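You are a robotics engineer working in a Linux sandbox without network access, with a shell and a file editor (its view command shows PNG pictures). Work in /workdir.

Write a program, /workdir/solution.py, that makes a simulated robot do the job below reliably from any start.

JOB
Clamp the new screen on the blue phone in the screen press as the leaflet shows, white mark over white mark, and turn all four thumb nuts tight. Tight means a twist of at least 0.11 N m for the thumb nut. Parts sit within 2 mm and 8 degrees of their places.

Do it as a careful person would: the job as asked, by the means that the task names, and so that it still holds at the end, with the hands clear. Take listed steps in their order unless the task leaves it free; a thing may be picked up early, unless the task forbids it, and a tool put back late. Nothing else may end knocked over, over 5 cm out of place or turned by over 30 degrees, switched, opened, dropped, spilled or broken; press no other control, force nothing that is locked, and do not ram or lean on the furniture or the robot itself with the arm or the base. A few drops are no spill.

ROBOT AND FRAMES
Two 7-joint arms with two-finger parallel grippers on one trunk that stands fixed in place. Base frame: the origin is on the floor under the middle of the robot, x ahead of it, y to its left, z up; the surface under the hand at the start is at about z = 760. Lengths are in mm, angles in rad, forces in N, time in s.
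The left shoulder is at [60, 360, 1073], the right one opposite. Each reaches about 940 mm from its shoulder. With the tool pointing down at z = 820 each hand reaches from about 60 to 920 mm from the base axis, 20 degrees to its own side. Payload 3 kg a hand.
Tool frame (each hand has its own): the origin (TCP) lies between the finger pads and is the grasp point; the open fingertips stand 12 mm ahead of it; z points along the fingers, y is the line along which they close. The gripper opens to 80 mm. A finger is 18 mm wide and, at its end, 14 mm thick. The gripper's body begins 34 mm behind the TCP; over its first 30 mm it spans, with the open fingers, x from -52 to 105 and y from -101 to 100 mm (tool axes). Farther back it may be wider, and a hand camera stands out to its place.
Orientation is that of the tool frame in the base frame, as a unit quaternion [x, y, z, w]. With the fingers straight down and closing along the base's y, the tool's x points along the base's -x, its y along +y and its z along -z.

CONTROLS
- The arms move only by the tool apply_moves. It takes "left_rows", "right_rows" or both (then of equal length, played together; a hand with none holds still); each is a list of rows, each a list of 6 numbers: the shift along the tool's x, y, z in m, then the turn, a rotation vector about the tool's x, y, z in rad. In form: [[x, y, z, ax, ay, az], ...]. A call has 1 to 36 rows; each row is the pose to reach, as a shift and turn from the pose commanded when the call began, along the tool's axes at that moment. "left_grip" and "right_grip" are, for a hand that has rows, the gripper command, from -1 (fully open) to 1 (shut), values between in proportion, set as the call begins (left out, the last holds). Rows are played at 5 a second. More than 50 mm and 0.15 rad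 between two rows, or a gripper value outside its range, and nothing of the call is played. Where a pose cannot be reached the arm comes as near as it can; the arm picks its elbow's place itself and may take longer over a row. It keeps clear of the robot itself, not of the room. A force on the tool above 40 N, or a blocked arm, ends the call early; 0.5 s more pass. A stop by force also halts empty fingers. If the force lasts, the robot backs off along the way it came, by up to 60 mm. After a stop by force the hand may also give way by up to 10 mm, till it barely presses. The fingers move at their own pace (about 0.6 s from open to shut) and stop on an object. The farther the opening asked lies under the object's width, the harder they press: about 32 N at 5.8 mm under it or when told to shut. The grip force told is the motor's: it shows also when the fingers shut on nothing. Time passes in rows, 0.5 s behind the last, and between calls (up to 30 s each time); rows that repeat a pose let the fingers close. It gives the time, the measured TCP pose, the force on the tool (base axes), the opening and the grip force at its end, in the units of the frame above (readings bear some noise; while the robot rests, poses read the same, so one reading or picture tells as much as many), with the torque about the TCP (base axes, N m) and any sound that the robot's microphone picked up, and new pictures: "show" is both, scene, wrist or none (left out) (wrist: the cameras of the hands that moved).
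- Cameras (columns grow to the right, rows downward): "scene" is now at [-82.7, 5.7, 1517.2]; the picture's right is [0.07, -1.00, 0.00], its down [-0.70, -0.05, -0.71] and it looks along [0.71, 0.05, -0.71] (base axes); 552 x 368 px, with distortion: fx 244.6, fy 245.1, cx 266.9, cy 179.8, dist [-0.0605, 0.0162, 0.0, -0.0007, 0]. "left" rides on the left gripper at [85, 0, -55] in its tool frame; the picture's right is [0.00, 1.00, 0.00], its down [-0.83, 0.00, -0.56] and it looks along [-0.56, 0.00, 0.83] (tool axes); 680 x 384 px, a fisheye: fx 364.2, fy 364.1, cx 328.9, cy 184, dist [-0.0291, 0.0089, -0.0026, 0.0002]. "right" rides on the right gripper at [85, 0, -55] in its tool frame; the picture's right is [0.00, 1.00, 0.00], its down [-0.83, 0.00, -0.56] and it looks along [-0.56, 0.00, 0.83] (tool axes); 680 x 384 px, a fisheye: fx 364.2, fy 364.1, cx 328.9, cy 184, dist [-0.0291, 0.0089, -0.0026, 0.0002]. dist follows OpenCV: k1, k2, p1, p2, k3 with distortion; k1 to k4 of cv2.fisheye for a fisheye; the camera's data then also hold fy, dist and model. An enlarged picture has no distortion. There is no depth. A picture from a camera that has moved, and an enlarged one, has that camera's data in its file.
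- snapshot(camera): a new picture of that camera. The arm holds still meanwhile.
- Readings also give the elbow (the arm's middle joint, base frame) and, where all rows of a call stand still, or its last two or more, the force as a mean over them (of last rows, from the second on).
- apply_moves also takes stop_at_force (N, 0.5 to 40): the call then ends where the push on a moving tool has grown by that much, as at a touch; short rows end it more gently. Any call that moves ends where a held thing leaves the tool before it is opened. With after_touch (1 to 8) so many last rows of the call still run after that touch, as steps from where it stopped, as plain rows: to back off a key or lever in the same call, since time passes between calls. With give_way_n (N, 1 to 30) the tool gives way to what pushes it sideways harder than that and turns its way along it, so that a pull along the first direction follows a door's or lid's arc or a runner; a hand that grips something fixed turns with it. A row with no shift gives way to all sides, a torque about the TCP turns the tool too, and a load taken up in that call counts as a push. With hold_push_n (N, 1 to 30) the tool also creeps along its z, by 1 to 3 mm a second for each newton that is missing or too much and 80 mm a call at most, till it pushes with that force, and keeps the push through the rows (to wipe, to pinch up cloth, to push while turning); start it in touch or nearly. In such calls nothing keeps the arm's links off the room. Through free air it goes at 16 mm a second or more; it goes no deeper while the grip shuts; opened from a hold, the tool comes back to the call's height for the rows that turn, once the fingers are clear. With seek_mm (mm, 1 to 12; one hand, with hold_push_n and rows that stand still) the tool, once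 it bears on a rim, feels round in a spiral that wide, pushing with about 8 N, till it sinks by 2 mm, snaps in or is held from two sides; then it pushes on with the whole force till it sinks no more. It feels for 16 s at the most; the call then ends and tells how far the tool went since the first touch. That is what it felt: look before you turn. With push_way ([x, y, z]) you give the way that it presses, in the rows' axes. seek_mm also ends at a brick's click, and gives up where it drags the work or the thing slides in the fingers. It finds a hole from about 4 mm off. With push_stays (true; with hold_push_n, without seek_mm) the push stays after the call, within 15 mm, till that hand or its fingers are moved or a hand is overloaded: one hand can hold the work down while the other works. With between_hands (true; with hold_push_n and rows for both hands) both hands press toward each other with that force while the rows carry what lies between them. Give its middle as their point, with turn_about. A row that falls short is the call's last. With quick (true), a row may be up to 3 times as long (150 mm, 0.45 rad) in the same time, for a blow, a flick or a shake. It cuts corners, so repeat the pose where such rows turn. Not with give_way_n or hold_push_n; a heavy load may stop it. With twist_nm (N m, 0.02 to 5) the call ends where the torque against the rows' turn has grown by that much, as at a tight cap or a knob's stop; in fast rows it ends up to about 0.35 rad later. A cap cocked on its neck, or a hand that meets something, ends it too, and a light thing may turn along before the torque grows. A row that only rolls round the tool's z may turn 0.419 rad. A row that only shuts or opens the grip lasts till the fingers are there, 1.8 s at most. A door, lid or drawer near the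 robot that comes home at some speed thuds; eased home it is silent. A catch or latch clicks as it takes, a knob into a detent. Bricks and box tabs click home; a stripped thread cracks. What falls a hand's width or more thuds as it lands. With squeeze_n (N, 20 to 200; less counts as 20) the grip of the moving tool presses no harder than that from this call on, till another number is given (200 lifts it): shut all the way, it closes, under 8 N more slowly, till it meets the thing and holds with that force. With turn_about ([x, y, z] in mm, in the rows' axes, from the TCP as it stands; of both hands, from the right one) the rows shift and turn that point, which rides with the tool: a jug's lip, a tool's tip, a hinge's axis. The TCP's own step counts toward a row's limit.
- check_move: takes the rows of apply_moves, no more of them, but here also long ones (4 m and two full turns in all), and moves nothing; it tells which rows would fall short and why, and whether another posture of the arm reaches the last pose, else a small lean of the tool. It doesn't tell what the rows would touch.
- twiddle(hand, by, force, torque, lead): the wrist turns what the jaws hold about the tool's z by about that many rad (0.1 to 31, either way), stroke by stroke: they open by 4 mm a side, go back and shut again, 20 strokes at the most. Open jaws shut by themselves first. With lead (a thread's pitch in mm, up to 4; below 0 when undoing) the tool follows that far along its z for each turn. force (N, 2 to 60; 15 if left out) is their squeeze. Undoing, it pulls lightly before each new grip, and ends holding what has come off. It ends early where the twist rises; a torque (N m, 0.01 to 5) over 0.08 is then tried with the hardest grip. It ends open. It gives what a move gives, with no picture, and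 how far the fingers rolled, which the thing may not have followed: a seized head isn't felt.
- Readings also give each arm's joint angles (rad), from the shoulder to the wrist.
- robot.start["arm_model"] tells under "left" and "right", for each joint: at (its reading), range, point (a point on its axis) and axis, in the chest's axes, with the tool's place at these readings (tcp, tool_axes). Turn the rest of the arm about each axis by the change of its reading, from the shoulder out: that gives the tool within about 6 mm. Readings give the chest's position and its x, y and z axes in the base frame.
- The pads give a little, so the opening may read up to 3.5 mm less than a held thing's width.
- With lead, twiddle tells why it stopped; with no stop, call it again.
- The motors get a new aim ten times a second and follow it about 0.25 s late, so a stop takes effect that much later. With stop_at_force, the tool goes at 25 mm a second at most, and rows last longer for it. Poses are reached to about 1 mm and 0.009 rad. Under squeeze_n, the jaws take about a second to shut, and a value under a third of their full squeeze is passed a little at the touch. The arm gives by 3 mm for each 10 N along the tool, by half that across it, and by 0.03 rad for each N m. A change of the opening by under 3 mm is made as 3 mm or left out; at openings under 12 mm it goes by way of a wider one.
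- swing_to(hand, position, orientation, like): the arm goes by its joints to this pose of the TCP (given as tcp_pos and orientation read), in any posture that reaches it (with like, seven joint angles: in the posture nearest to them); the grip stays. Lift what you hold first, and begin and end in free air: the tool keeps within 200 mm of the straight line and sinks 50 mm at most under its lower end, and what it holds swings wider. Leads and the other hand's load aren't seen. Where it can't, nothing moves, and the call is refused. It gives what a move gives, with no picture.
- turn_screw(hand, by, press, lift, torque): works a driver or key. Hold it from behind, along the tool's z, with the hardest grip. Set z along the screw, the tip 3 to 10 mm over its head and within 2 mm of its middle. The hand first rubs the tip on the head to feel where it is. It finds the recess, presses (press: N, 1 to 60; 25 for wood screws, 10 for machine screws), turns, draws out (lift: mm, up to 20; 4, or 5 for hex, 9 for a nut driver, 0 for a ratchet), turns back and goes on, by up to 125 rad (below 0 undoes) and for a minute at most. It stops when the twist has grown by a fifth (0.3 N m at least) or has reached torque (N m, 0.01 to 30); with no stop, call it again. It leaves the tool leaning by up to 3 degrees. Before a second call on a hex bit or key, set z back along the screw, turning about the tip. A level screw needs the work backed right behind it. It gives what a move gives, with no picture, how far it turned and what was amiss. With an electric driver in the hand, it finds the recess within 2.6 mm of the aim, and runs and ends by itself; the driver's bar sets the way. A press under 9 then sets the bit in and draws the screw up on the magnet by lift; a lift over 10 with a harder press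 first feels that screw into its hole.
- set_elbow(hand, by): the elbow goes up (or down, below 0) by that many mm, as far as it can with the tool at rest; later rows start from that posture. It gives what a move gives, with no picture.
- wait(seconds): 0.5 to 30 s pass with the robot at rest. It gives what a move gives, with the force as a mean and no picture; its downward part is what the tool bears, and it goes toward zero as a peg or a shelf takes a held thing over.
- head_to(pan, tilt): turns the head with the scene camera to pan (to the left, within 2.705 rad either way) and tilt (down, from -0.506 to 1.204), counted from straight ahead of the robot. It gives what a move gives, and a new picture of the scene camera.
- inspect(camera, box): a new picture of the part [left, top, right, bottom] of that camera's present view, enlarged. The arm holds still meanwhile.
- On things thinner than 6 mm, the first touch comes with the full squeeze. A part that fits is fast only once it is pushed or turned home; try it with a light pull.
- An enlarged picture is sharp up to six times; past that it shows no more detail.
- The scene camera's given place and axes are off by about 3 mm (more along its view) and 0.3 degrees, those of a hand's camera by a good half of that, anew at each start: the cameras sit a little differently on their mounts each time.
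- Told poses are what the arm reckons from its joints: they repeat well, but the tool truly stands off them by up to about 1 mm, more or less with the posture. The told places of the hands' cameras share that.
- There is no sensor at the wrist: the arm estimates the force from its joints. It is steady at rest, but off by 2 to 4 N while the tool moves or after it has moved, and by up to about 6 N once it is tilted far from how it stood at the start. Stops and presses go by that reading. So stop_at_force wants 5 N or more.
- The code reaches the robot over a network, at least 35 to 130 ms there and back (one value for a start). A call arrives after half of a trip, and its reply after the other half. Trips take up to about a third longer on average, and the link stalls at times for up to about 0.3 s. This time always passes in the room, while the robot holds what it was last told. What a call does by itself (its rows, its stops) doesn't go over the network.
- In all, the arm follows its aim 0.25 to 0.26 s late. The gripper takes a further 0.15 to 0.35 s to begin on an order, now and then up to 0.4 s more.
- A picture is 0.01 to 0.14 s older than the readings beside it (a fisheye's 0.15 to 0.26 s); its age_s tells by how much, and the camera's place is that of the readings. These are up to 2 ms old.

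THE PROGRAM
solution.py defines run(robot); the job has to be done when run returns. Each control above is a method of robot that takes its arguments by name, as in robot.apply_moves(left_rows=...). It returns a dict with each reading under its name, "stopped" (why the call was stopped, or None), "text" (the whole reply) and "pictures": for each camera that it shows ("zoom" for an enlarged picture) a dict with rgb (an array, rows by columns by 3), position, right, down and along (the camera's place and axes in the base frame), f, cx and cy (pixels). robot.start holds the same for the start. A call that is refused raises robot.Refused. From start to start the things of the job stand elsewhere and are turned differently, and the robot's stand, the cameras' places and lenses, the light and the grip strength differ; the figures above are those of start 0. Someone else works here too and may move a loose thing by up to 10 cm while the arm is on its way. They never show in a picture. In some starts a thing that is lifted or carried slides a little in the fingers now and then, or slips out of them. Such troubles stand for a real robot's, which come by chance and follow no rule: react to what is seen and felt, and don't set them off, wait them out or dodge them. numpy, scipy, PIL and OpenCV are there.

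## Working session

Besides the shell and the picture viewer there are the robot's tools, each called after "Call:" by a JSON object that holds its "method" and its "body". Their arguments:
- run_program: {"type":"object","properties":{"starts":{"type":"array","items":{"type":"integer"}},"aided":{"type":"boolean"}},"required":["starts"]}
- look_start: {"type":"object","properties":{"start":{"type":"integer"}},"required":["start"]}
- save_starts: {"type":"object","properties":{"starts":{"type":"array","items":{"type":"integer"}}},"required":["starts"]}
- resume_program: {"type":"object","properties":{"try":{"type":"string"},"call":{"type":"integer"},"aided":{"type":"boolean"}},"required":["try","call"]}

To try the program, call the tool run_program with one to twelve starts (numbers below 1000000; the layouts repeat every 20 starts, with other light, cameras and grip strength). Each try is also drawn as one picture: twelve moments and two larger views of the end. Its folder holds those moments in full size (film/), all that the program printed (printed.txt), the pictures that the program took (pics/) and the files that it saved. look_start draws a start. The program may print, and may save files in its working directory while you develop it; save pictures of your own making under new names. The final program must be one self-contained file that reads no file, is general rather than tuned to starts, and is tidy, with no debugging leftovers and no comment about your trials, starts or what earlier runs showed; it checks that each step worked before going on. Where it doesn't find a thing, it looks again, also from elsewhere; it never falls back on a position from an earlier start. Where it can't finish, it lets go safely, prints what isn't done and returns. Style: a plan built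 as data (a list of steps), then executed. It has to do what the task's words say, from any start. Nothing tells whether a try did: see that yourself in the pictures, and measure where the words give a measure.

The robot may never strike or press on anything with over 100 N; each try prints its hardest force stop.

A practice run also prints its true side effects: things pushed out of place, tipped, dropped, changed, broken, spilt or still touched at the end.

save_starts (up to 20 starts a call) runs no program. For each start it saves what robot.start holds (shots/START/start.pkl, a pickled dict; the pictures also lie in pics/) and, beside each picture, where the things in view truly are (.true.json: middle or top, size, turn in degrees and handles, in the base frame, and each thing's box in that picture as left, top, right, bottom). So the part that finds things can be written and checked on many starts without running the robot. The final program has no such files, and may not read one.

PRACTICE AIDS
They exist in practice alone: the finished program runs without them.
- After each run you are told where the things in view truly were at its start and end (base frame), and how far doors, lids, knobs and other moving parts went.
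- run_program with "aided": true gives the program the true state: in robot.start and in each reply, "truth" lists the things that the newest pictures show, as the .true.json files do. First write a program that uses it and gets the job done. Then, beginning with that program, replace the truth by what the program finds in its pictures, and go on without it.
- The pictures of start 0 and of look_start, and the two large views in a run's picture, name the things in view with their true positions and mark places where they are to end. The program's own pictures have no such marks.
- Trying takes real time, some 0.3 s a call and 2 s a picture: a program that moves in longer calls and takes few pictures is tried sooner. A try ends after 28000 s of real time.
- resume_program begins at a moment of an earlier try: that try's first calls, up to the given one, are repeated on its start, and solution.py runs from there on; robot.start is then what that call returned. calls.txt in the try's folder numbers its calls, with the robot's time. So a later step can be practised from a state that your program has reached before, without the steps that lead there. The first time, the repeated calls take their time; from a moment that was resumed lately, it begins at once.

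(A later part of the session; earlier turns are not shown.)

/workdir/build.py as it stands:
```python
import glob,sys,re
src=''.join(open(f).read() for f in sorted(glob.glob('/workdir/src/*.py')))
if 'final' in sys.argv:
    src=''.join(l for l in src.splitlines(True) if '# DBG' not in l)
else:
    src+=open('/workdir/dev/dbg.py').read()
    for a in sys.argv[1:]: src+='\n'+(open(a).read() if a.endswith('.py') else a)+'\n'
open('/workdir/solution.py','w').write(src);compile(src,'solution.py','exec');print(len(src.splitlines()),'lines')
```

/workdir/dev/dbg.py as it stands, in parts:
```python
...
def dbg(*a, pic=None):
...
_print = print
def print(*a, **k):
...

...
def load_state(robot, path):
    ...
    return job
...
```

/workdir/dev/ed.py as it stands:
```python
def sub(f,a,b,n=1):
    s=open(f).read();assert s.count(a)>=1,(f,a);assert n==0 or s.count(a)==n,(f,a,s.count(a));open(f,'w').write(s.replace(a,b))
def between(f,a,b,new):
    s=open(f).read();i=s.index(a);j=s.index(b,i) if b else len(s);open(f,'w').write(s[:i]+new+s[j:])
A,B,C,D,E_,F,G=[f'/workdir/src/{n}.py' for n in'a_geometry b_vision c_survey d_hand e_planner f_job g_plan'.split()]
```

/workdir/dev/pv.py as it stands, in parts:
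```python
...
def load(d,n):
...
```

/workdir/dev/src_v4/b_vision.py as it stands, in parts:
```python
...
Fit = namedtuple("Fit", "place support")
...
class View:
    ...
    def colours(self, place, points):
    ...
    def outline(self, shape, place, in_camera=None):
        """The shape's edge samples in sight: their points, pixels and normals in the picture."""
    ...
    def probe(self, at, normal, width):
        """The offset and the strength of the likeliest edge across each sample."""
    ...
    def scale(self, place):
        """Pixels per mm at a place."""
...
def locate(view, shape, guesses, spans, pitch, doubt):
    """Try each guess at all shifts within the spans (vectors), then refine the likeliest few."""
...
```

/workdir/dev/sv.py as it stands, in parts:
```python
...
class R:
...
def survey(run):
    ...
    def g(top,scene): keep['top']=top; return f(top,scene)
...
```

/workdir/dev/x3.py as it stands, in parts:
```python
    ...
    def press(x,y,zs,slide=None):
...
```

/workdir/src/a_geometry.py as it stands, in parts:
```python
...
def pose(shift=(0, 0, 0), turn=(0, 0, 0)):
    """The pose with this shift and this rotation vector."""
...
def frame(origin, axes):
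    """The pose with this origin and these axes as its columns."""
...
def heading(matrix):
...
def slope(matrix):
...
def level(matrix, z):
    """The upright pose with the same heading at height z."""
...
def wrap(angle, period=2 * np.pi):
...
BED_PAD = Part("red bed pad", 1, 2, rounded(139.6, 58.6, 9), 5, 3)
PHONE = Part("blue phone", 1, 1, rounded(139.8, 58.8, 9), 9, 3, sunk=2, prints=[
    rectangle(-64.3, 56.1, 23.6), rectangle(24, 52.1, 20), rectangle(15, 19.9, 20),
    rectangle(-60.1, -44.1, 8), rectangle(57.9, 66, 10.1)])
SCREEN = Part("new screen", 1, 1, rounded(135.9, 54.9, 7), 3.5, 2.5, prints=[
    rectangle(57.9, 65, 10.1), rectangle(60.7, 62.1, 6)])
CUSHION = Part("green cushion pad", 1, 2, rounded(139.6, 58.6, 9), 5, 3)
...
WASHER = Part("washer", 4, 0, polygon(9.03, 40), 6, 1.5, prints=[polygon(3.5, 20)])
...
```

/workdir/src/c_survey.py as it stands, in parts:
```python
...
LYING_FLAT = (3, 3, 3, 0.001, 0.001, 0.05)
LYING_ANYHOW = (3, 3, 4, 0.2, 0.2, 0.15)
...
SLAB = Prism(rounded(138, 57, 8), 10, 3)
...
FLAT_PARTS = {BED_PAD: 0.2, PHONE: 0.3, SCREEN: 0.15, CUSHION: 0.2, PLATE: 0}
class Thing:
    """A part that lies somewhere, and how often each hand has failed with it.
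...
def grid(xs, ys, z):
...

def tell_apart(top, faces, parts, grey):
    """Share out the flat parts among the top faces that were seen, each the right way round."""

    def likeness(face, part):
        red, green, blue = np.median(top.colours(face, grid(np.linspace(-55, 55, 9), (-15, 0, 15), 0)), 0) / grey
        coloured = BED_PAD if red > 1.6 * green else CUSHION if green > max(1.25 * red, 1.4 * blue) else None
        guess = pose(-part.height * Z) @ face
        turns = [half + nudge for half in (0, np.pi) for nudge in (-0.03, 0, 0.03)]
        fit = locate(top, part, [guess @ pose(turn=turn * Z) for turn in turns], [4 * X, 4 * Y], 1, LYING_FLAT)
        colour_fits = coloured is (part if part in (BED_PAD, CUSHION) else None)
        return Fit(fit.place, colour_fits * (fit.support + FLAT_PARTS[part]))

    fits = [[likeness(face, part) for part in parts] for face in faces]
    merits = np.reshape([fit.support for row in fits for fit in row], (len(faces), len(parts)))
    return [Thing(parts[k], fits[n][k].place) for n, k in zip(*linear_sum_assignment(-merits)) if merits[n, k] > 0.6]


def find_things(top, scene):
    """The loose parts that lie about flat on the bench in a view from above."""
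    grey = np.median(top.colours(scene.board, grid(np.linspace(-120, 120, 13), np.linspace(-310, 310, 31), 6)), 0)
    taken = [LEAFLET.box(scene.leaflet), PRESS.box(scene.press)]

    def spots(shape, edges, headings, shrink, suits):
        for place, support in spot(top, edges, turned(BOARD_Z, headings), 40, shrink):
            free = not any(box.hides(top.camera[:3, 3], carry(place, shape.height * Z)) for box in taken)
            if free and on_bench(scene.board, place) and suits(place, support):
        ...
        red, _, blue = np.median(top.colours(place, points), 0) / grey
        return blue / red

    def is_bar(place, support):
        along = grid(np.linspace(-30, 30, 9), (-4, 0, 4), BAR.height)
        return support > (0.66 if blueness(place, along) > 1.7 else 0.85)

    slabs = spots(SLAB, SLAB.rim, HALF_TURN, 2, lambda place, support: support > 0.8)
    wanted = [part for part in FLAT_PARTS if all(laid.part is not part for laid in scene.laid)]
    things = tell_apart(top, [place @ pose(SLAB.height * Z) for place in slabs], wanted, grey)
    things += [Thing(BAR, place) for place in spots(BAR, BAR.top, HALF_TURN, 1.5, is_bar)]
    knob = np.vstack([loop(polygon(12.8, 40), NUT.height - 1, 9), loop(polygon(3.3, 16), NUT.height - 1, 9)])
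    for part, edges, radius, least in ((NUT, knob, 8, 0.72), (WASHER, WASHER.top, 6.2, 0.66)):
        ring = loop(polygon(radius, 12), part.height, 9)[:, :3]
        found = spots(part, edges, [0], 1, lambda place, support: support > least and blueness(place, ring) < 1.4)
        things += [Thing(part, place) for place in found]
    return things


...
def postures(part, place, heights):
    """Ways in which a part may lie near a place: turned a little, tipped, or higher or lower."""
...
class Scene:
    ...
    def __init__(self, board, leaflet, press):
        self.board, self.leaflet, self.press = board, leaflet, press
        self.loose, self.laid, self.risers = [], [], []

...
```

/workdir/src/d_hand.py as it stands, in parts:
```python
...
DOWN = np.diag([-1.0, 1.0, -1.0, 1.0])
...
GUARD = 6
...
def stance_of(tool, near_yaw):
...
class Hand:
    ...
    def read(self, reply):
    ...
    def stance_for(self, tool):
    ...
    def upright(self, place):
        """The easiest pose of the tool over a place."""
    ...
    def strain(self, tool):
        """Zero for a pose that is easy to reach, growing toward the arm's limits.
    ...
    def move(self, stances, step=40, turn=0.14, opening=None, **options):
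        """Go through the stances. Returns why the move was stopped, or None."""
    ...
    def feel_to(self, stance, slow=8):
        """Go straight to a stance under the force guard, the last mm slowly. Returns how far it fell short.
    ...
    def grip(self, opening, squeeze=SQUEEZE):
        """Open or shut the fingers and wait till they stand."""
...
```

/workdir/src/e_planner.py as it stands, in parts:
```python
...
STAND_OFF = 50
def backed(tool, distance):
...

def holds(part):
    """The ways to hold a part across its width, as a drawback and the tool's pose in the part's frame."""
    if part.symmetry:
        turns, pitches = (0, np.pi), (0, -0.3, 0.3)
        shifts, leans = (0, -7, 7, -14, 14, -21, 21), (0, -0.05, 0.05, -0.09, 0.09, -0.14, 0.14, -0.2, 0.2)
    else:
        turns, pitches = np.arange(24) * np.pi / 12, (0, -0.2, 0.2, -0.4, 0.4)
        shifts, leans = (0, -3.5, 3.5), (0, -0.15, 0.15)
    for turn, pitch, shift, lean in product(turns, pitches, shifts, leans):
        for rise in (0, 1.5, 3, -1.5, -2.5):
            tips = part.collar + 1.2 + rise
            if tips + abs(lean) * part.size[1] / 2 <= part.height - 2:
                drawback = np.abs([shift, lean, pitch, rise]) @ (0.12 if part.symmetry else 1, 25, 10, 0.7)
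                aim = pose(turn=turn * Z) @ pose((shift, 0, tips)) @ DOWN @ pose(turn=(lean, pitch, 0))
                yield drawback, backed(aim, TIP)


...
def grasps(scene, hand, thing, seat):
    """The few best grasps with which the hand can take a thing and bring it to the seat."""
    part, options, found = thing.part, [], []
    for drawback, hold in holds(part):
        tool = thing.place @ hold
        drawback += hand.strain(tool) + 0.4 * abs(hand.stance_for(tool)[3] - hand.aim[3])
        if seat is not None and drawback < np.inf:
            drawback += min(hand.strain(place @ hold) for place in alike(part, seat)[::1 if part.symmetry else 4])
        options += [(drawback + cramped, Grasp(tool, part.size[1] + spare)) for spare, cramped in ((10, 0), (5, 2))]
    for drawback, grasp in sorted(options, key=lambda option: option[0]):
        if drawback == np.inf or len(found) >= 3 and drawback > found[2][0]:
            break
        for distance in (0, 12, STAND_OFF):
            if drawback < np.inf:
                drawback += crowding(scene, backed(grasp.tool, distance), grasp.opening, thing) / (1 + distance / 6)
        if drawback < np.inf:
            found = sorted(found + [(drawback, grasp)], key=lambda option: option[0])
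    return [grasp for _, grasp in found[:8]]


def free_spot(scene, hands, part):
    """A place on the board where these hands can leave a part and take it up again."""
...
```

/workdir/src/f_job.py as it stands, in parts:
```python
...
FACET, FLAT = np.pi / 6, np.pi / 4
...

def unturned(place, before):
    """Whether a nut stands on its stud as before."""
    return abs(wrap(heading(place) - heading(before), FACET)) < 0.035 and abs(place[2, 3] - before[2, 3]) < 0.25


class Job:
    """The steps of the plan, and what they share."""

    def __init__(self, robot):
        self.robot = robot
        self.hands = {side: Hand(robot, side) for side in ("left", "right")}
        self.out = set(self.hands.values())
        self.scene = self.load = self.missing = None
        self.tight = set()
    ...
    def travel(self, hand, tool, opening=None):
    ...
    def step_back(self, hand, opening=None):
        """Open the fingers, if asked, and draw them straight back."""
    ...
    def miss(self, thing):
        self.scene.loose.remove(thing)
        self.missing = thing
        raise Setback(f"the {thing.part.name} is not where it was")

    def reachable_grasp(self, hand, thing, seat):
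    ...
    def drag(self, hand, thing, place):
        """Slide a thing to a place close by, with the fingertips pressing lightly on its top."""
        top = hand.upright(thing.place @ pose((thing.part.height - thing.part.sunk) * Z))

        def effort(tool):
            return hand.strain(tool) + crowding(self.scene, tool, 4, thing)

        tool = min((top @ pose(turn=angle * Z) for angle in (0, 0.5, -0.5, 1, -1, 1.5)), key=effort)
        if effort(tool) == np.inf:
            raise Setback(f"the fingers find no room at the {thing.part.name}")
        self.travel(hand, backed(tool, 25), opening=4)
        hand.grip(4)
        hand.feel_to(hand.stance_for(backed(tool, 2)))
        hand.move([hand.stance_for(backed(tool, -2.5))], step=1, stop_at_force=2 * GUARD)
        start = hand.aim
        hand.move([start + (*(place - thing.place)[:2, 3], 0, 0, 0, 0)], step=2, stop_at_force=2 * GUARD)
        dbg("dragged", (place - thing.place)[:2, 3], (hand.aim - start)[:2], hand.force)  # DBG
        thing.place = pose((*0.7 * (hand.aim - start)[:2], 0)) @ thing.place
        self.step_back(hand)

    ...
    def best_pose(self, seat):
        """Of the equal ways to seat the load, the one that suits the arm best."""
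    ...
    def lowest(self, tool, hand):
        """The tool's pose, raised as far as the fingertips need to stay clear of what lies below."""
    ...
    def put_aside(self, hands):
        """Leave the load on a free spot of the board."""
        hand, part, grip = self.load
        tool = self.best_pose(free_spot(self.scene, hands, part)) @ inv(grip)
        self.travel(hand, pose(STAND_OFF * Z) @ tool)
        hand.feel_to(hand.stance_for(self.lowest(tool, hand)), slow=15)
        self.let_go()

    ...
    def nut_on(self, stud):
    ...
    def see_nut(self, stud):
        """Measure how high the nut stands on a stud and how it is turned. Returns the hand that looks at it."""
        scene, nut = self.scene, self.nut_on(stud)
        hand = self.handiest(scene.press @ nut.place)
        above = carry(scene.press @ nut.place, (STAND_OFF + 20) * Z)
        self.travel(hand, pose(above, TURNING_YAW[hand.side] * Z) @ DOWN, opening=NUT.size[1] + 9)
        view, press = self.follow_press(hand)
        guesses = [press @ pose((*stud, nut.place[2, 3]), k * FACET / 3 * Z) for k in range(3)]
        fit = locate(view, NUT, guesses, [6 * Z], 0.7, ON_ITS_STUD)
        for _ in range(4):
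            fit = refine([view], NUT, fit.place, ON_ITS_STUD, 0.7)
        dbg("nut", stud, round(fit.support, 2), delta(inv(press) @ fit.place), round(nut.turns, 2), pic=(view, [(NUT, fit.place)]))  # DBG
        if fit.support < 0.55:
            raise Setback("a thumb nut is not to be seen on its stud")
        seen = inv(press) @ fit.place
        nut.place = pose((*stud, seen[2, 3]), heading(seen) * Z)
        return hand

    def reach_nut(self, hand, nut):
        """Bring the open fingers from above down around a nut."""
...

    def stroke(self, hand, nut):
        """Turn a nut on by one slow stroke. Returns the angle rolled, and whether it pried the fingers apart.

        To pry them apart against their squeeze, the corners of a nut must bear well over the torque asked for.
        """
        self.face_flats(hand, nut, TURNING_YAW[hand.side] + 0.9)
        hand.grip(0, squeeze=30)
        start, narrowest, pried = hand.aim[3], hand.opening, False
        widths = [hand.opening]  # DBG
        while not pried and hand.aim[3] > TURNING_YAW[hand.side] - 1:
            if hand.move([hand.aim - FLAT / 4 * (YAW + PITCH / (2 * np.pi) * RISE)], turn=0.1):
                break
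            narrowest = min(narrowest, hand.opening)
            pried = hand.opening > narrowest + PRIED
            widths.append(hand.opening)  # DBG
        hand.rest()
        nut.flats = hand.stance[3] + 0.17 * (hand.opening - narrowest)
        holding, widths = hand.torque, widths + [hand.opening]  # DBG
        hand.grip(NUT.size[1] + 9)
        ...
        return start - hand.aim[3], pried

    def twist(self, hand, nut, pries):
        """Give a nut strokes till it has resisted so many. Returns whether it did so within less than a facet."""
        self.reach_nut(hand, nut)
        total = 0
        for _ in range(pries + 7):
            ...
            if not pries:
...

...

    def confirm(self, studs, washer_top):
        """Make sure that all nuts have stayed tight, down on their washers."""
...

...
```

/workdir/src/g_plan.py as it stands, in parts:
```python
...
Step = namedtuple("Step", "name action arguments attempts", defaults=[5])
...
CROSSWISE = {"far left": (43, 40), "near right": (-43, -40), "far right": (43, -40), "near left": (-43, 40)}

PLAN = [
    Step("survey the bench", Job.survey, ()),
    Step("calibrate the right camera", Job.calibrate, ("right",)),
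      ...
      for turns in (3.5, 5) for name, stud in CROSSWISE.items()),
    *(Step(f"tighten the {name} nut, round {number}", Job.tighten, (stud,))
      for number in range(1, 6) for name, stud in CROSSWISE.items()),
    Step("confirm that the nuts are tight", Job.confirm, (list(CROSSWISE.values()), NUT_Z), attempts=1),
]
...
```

View /workdir/pics/043_start75.png

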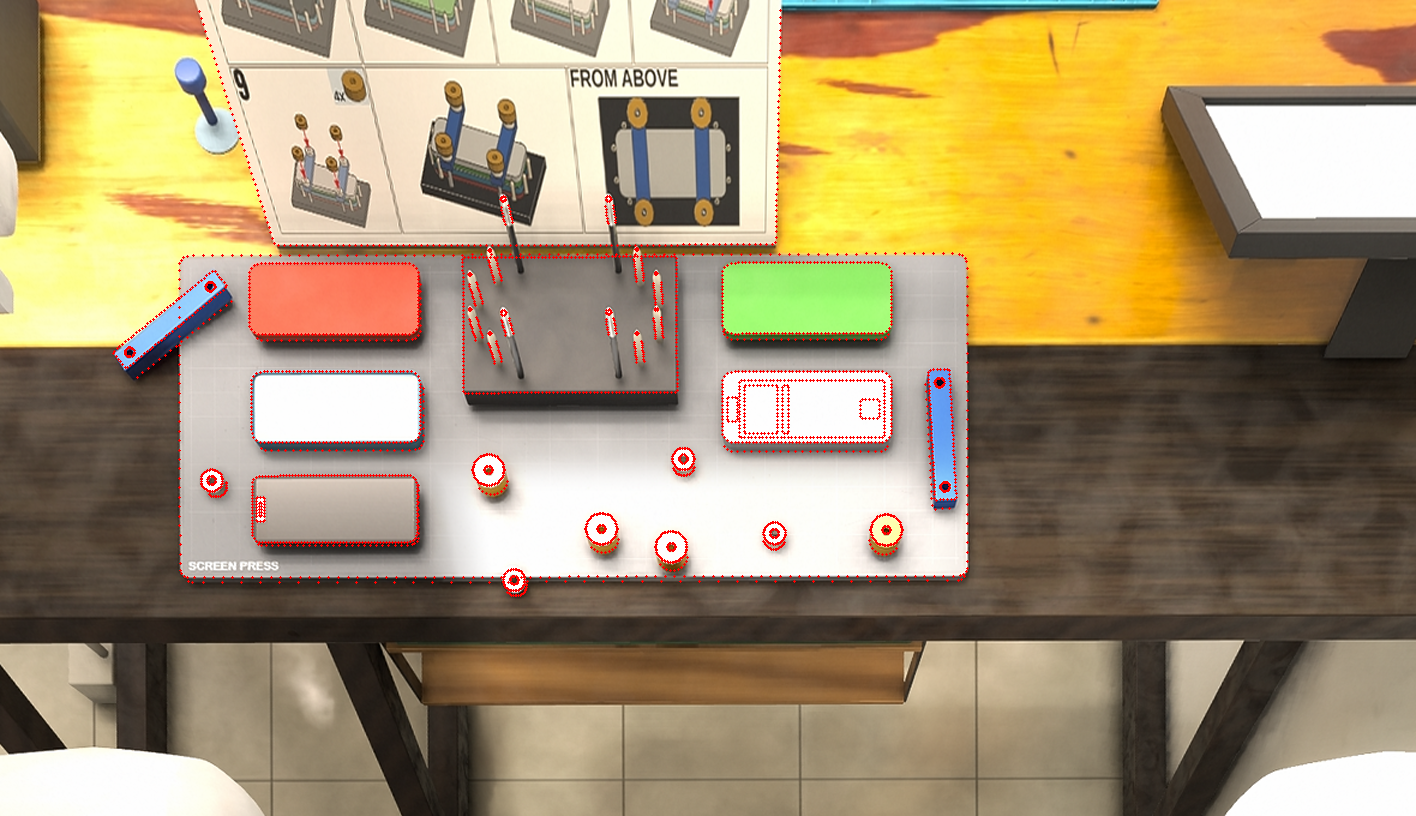

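```bash
cd /workdir && cp -r src dev/src_v5 && cat > /tmp/e5.py <<'EOF'
exec(open('dev/ed.py').read())
# ---- identity of flat parts
between(C,'def tell_apart(','def find_things(','''def tell_apart(top, faces, scene, grey):
    """Share out the flat parts among the top faces that were seen, each the right way round.

    Glare can make two faces look alike, so a part is rather not put where a close look has missed it.
    """

    def likeness(face, part):
        red, green, blue = np.median(top.colours(face, grid(np.linspace(-55, 55, 9), (-15, 0, 15), 0)), 0) / grey
        coloured = BED_PAD if red > 1.6 * green else CUSHION if green > max(1.25 * red, 1.4 * blue) else None
        guess = pose(-part.height * Z) @ face
        turns = [half + nudge for half in (0, np.pi) for nudge in (-0.03, 0, 0.03)]
        fit = locate(top, part, [guess @ pose(turn=turn * Z) for turn in turns], [4 * X, 4 * Y], 1, LYING_FLAT)
        colour_fits = coloured is (part if part in (BED_PAD, CUSHION) else None)
        return Fit(fit.place, colour_fits * (fit.support + FLAT_PARTS[part]))

    def misses(face, part):
        return sum(thing.part is part and norm((thing.place - face)[:2, 3]) < 9 for thing in scene.missed)

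    parts = [part for part in FLAT_PARTS if all(laid.part is not part for laid in scene.laid)]
    fits = [[likeness(face, part) for part in parts] for face in faces]
    merits = np.reshape([fit.support for row in fits for fit in row], (len(faces), len(parts)))
    doubts = np.reshape([0.25 * misses(face, part) for face in faces for part in parts], merits.shape)
    pairs = zip(*linear_sum_assignment(doubts - merits))
    return [Thing(parts[k], fits[n][k].place) for n, k in pairs if merits[n, k] > 0.5]


''')
sub(C,'''    wanted = [part for part in FLAT_PARTS if all(laid.part is not part for laid in scene.laid)]
    things = tell_apart(top, [place @ pose(SLAB.height * Z) for place in slabs], wanted, grey)
''','''    things = tell_apart(top, [place @ pose(SLAB.height * Z) for place in slabs], scene, grey)
''')
sub(C,'self.loose, self.laid, self.risers = [], [], []','self.loose, self.laid, self.missed, self.risers = [], [], [], []')
sub(F,'''        self.scene.loose.remove(thing)
        self.missing = thing
''','''        self.scene.loose.remove(thing)
        self.scene.missed.append(thing)
        self.missing = thing
''')
# ---- aslant holds
sub(E_,'''def holds(part):
    """The ways to hold a part across its width, as a drawback and the tool's pose in the part's frame."""
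''','''def holds(part, aslant):
    """The ways to hold a part across its width, as a drawback and the tool's pose in the part's frame.

    Holds far aslant serve only to shift a part.
    """
''')
sub(E_,'''(0, -0.2, 0.2, -0.4, 0.4)
''','''(0, -0.2, 0.2, -0.4, 0.4) + aslant * (-0.6, 0.6, -0.75, 0.75)
''')
sub(E_,'in holds(part):','in holds(part, aslant=seat is None):')
sub(F,'''        tool = self.best_pose(free_spot(self.scene, hands, part)) @ inv(grip)
        self.travel(hand, pose(STAND_OFF * Z) @ tool)
        hand.feel_to(hand.stance_for(self.lowest(tool, hand)), slow=15)
''','''        place = free_spot(self.scene, hands, part)
        aslant = slope(DOWN @ grip) > 0.5 and not part.symmetry
        tool = pose(3 * Z) @ hand.upright(place) if aslant else self.best_pose(place) @ inv(grip)
        self.travel(hand, pose(STAND_OFF * Z) @ tool)
        hand.feel_to(hand.stance_for(self.lowest(tool, hand)), slow=15)
''')
sub(F,'''        """Leave the load on a free spot of the board."""''','''        """Leave the load on a free spot of the board. A round one that is held aslant settles flat by itself."""''')
# ---- drag
sub(F,'''        hand.move([hand.stance_for(backed(tool, -2.5))], step=1, stop_at_force=2 * GUARD)
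        start = hand.aim
        hand.move([start + (*(place - thing.place)[:2, 3], 0, 0, 0, 0)], step=2, stop_at_force=2 * GUARD)
''','''        start = hand.aim
        hand.move([start] * 4 + [start + (*(place - thing.place)[:2, 3], 0, 0, 0, 0)], step=1.5, hold_push_n=GUARD)
        hand.aim = hand.stance
''')
# ---- tightening
between(F,'def unturned(','class Job:','''def turned_by(place, before):
    """How far a nut has turned on its stud, as far as its twelve facets show it."""
    return abs(wrap(heading(place) - heading(before), FACET))


''')
sub(F,'''        nut.place = pose((*stud, seen[2, 3]), heading(seen) * Z)
''','''        nut.place = pose((*(inv(scene.press) @ fit.place)[:2, 3], seen[2, 3]), heading(seen) * Z)
''')
sub(F,'def stroke(self, hand, nut):','def stroke(self, hand, nut, squeeze):')
sub(F,'hand.grip(0, squeeze=30)','hand.grip(0, squeeze=squeeze)')
between(F,'    def twist(self','    def confirm(','''    def twist(self, hand, nut, squeeze, pries):
        """Give a nut strokes till it has resisted so many. Returns the angle rolled, infinite if it has not."""
        self.reach_nut(hand, nut)
        total = 0
        for _ in range(pries + 7):
            rolled, pried = self.stroke(hand, nut, squeeze)
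            total, pries = total + rolled, pries - pried
            if not pries:
                break
        self.step_back(hand)
        return np.inf if pries else total

    def tighten(self, stud, squeeze, bouts):
        """Twist a nut, in bouts, till it is seen to bear that without turning, or is back where it did so before.

        Twisting one nut may ease off another, so all the others are to be looked at again afterward.
        """
        if stud in self.tight:
            return
        nut, hand = self.nut_on(stud), self.see_nut(stud)
        if nut.proved is not None and turned_by(nut.place, nut.proved) < 0.022 and (nut.place - nut.proved)[2, 3] < 0.22:
            return self.tight.add(stud)
        dbg("  crept", nut.proved is not None and round(np.degrees(wrap(heading(nut.place) - heading(nut.proved), FACET)), 1))  # DBG
        self.tight = set()
        for pries in bouts:
            before, rolled = nut.place, self.twist(hand, nut, squeeze, pries)
            hand = self.see_nut(stud)
            bore = rolled < FACET and turned_by(nut.place, before) < 0.035
            back = rolled < np.inf and nut.proved is not None and turned_by(nut.place, nut.proved) < 0.035
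            if bore or back:
                nut.proved = nut.place
                return self.tight.add(stud)
        nut.proved = None

''')
sub(G,'''
PLAN = [''','''# The rounds of tightening: the squeeze, and how many strokes a nut has to resist from one look to the next.
ROUNDS = [(30, (2, 2, 6, 2, 6, 2, 6, 2))] + 2 * [(30, (1, 2, 6, 2, 6, 2, 6, 2))] + 5 * [(22, (1, 2, 2))]

PLAN = [''')
sub(G,'''    *(Step(f"tighten the {name} nut, round {number}", Job.tighten, (stud,))
      for number in range(1, 6) for name, stud in CROSSWISE.items()),
''','''    *(Step(f"tighten the {name} nut, round {number}", Job.tighten, (stud, *effort))
      for number, effort in enumerate(ROUNDS, 1) for name, stud in CROSSWISE.items()),
''')
EOF
python3 /tmp/e5.py && python3 build.py final && python3 dev/lint.py && python3 build.py && cat > /tmp/t.py <<'EOF'
import sys; sys.argv=sys.argv[:1]; __name__='x'
exec(open('/workdir/dev/sv.py').read())
s,top,msg=survey('043_start75')
for k in range(3):
    L=find_things(top,s); _print([(t.part.name,t.place[:2,3].round()) for t in L if t.part in FLAT_PARTS])
    s.missed+=[t for t in L if t.part is PHONE and k==0]
job=load_state(None,'/workdir/runs/043_start69/state13.pk'); sc=job.scene
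for t in sc.loose:
    if t.part is WASHER: t.place=pose((316.7,303,765),(0,-.53,0))
    elif t.place[0,3]<320: t.place=pose((312,211,762),(0,-.58,0))
    for h in job.hands.values():
        for seat in (sc.press@pose((-43,40,56)),None):
            t0=time.time(); g=grasps(sc,h,t,seat)
            if t.place[0,3]<330: _print(t.part.name,t.place[:3,3],h.side,seat is None,len(g),g and (h.stance_for(g[0].tool),stance_of(inv(t.place)@g[0].tool,0),h.strain(g[0].tool)),round(time.time()-t0,1))
EOF
python3 /tmp/t.py
```

```text
1661 lines
undefined set()
unused ['run']
self attrs set()
long [1565]
1762 lines
[('blue phone', array([556., -52.])), ('red bed pad', array([644., 339.])), ('green cushion pad', array([645., -52.])), ('press plate', array([556., 338.])), ('new screen', array([471., 338.]))]
[('press plate', array([555., -52.])), ('red bed pad', array([644., 339.])), ('green cushion pad', array([645., -52.])), ('new screen', array([554., 336.])), ('blue phone', array([470., 337.]))]
[('press plate', array([555., -52.])), ('red bed pad', array([644., 339.])), ('green cushion pad', array([645., -52.])), ('new screen', array([554., 336.])), ('blue phone', array([470., 337.]))]
thumb nut [312. 211. 762.] left False 3 (array([309.7 , 208.88, 779.92,  -0.23,   0.1 ,  -0.19]), array([ 7.89, -2.12, 16.25, -0.26,  0.1 ,  0.39]), np.float64(9.632027326663515)) 0.9
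thumb nut [312. 211. 762.] left True 3 (array([309.2 , 209.25, 778.22,  -0.22,   0.15,   0.  ]), array([ 6.54, -1.75, 15.1 , -0.26,  0.16,  0.58]), np.float64(3.4054762503177094)) 1.5
thumb nut [312. 211. 762.] right False 3 (array([304.7 , 211.  , 777.49,   0.  ,   0.  ,  -0.38]), array([ 2.38,  0.  , 16.96,  0.  ,  0.  ,  0.2 ]), np.float64(3.4)) 1.8
thumb nut [312. 211. 762.] right True 3 (array([304.7 , 211.  , 777.49,   0.  ,   0.  ,  -0.38]), array([ 2.38,  0.  , 16.96,  0.  ,  0.  ,  0.2 ]), np.float64(3.4)) 1.4
washer [316.7 303.  765. ] left False 0 [] 0.5
washer [316.7 303.  765. ] left True 3 (array([316.73, 301.25, 777.89,  -0.22,   0.15,   0.05]), array([ 6.54, -1.75, 11.1 , -0.26,  0.16,  0.58]), np.float64(5.1686466708337395)) 0.9
washer [316.7 303.  765. ] right False 0 [] 0.5
washer [316.7 303.  765. ] right True 0 [] 0.9
```

```bash
cd /workdir && python3 dev/pv.py 043_start75 1 2 6 043_start74 14 cols=4 sc=.55
```

```text
(no output)
```

View /workdir/pics/a.png

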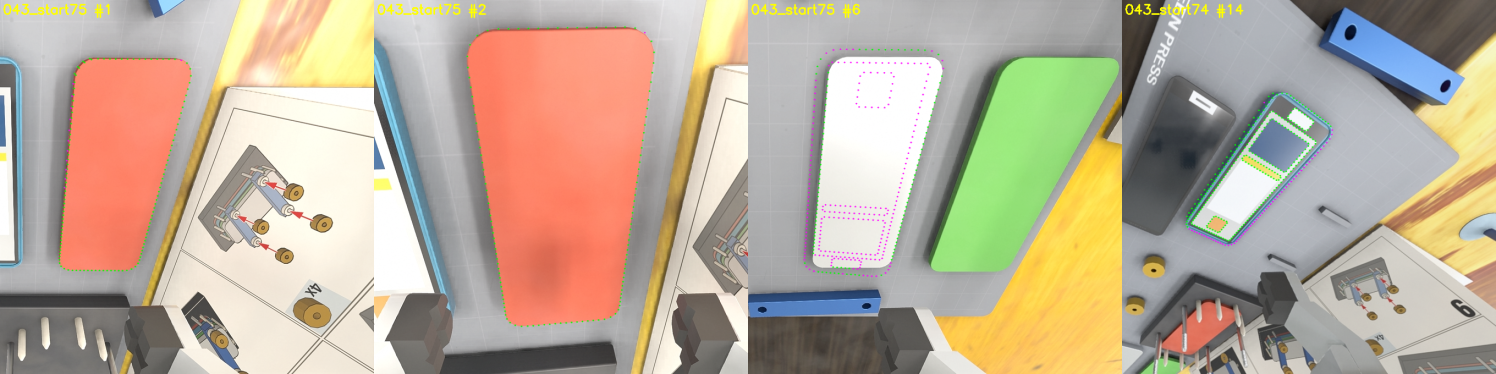

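```bash
cd /workdir && cat > /tmp/t.py <<'EOF'
import sys; sys.argv=sys.argv[:1]; __name__='x'
exec(open('/workdir/dev/pv.py').read())
import copy as cp
def marks(view,part,place):
    m=cp.copy(part); m.top=part.top[len(part.rim):]; m.foot=part.foot[:0]
    pts,at,n=view.outline(m,place)
    if len(at)==0: return -1
    o,s=view.probe(at,n,1.4); return np.mean((abs(o)<max(1.2,.25*view.scale(place)))&(s>.5))
for d in sorted(glob.glob('/workdir/runs/043_start*'))[::1]:
    out=[]
    for name,models in (('press plate',[SCREEN]),('new screen',[SCREEN,PHONE]),('blue phone',[PHONE])):
        L=[l for l in open(d+'/log.txt') if l.startswith('look1 '+name) and float(l.split()[4])>.7][:1]
        for l in L:
            v,it=load(d,l.split('#')[1]); p=it[0][1]
            for part in models:
                g=postures(part,level(p,p[2,3]),(-6,0,6)); g+=[x@pose(turn=np.pi*Z) for x in g]
                f=locate(v,part,g,[14*X,14*Y],1.3,LYING_ANYHOW)
                out.append(f'{part.name[-6:]} on {name[-6:]} {f.support:.2f}/{marks(v,part,f.place):.2f}')
    print(d[-2:],' | '.join(out),flush=True)
EOF
timeout 100 python3 /tmp/t.py
```

```text
68 screen on  plate 0.71/0.00 | screen on screen 0.90/1.00 |  phone on screen 0.40/0.42 |  phone on  phone 0.90/1.00
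69 screen on  plate 0.74/0.06 | screen on screen 0.89/0.91 |  phone on screen 0.49/0.49 |  phone on  phone 0.91/1.00
72 screen on  plate 0.71/0.00 | screen on screen 0.93/1.00 |  phone on screen 0.48/0.42 |  phone on  phone 0.82/1.00
74 screen on  plate 0.71/0.00 | screen on screen 0.91/1.00 |  phone on screen 0.46/0.41 |  phone on  phone 0.84/1.00
75 
76 screen on  plate 0.72/0.00 | screen on screen 0.92/1.00 |  phone on screen 0.44/0.38 |  phone on  phone 0.85/1.00
77 screen on  plate 0.70/0.00 | screen on screen 0.90/1.00 |  phone on screen 0.45/0.40 |  phone on  phone 0.91/1.00
78 screen on  plate 0.73/0.00 | screen on screen 0.92/1.00 |  phone on screen 0.47/0.47 |  phone on  phone 0.92/1.00
80 screen on  plate 0.72/0.00 | screen on screen 0.82/1.00 |  phone on screen 0.43/0.34 |  phone on  phone 0.88/1.00
81 screen on  plate 0.70/0.00 | screen on screen 0.89/1.00 |  phone on screen 0.42/0.33 |  phone on  phone 0.85/1.00
84 screen on  plate 0.71/0.03 | screen on screen 0.88/1.00 |  phone on screen 0.42/0.36 |  phone on  phone 0.87/1.00
85 screen on  plate 0.70/0.06 | screen on screen 0.95/1.00 |  phone on screen 0.44/0.33 |  phone on  phone 0.84/1.00
```

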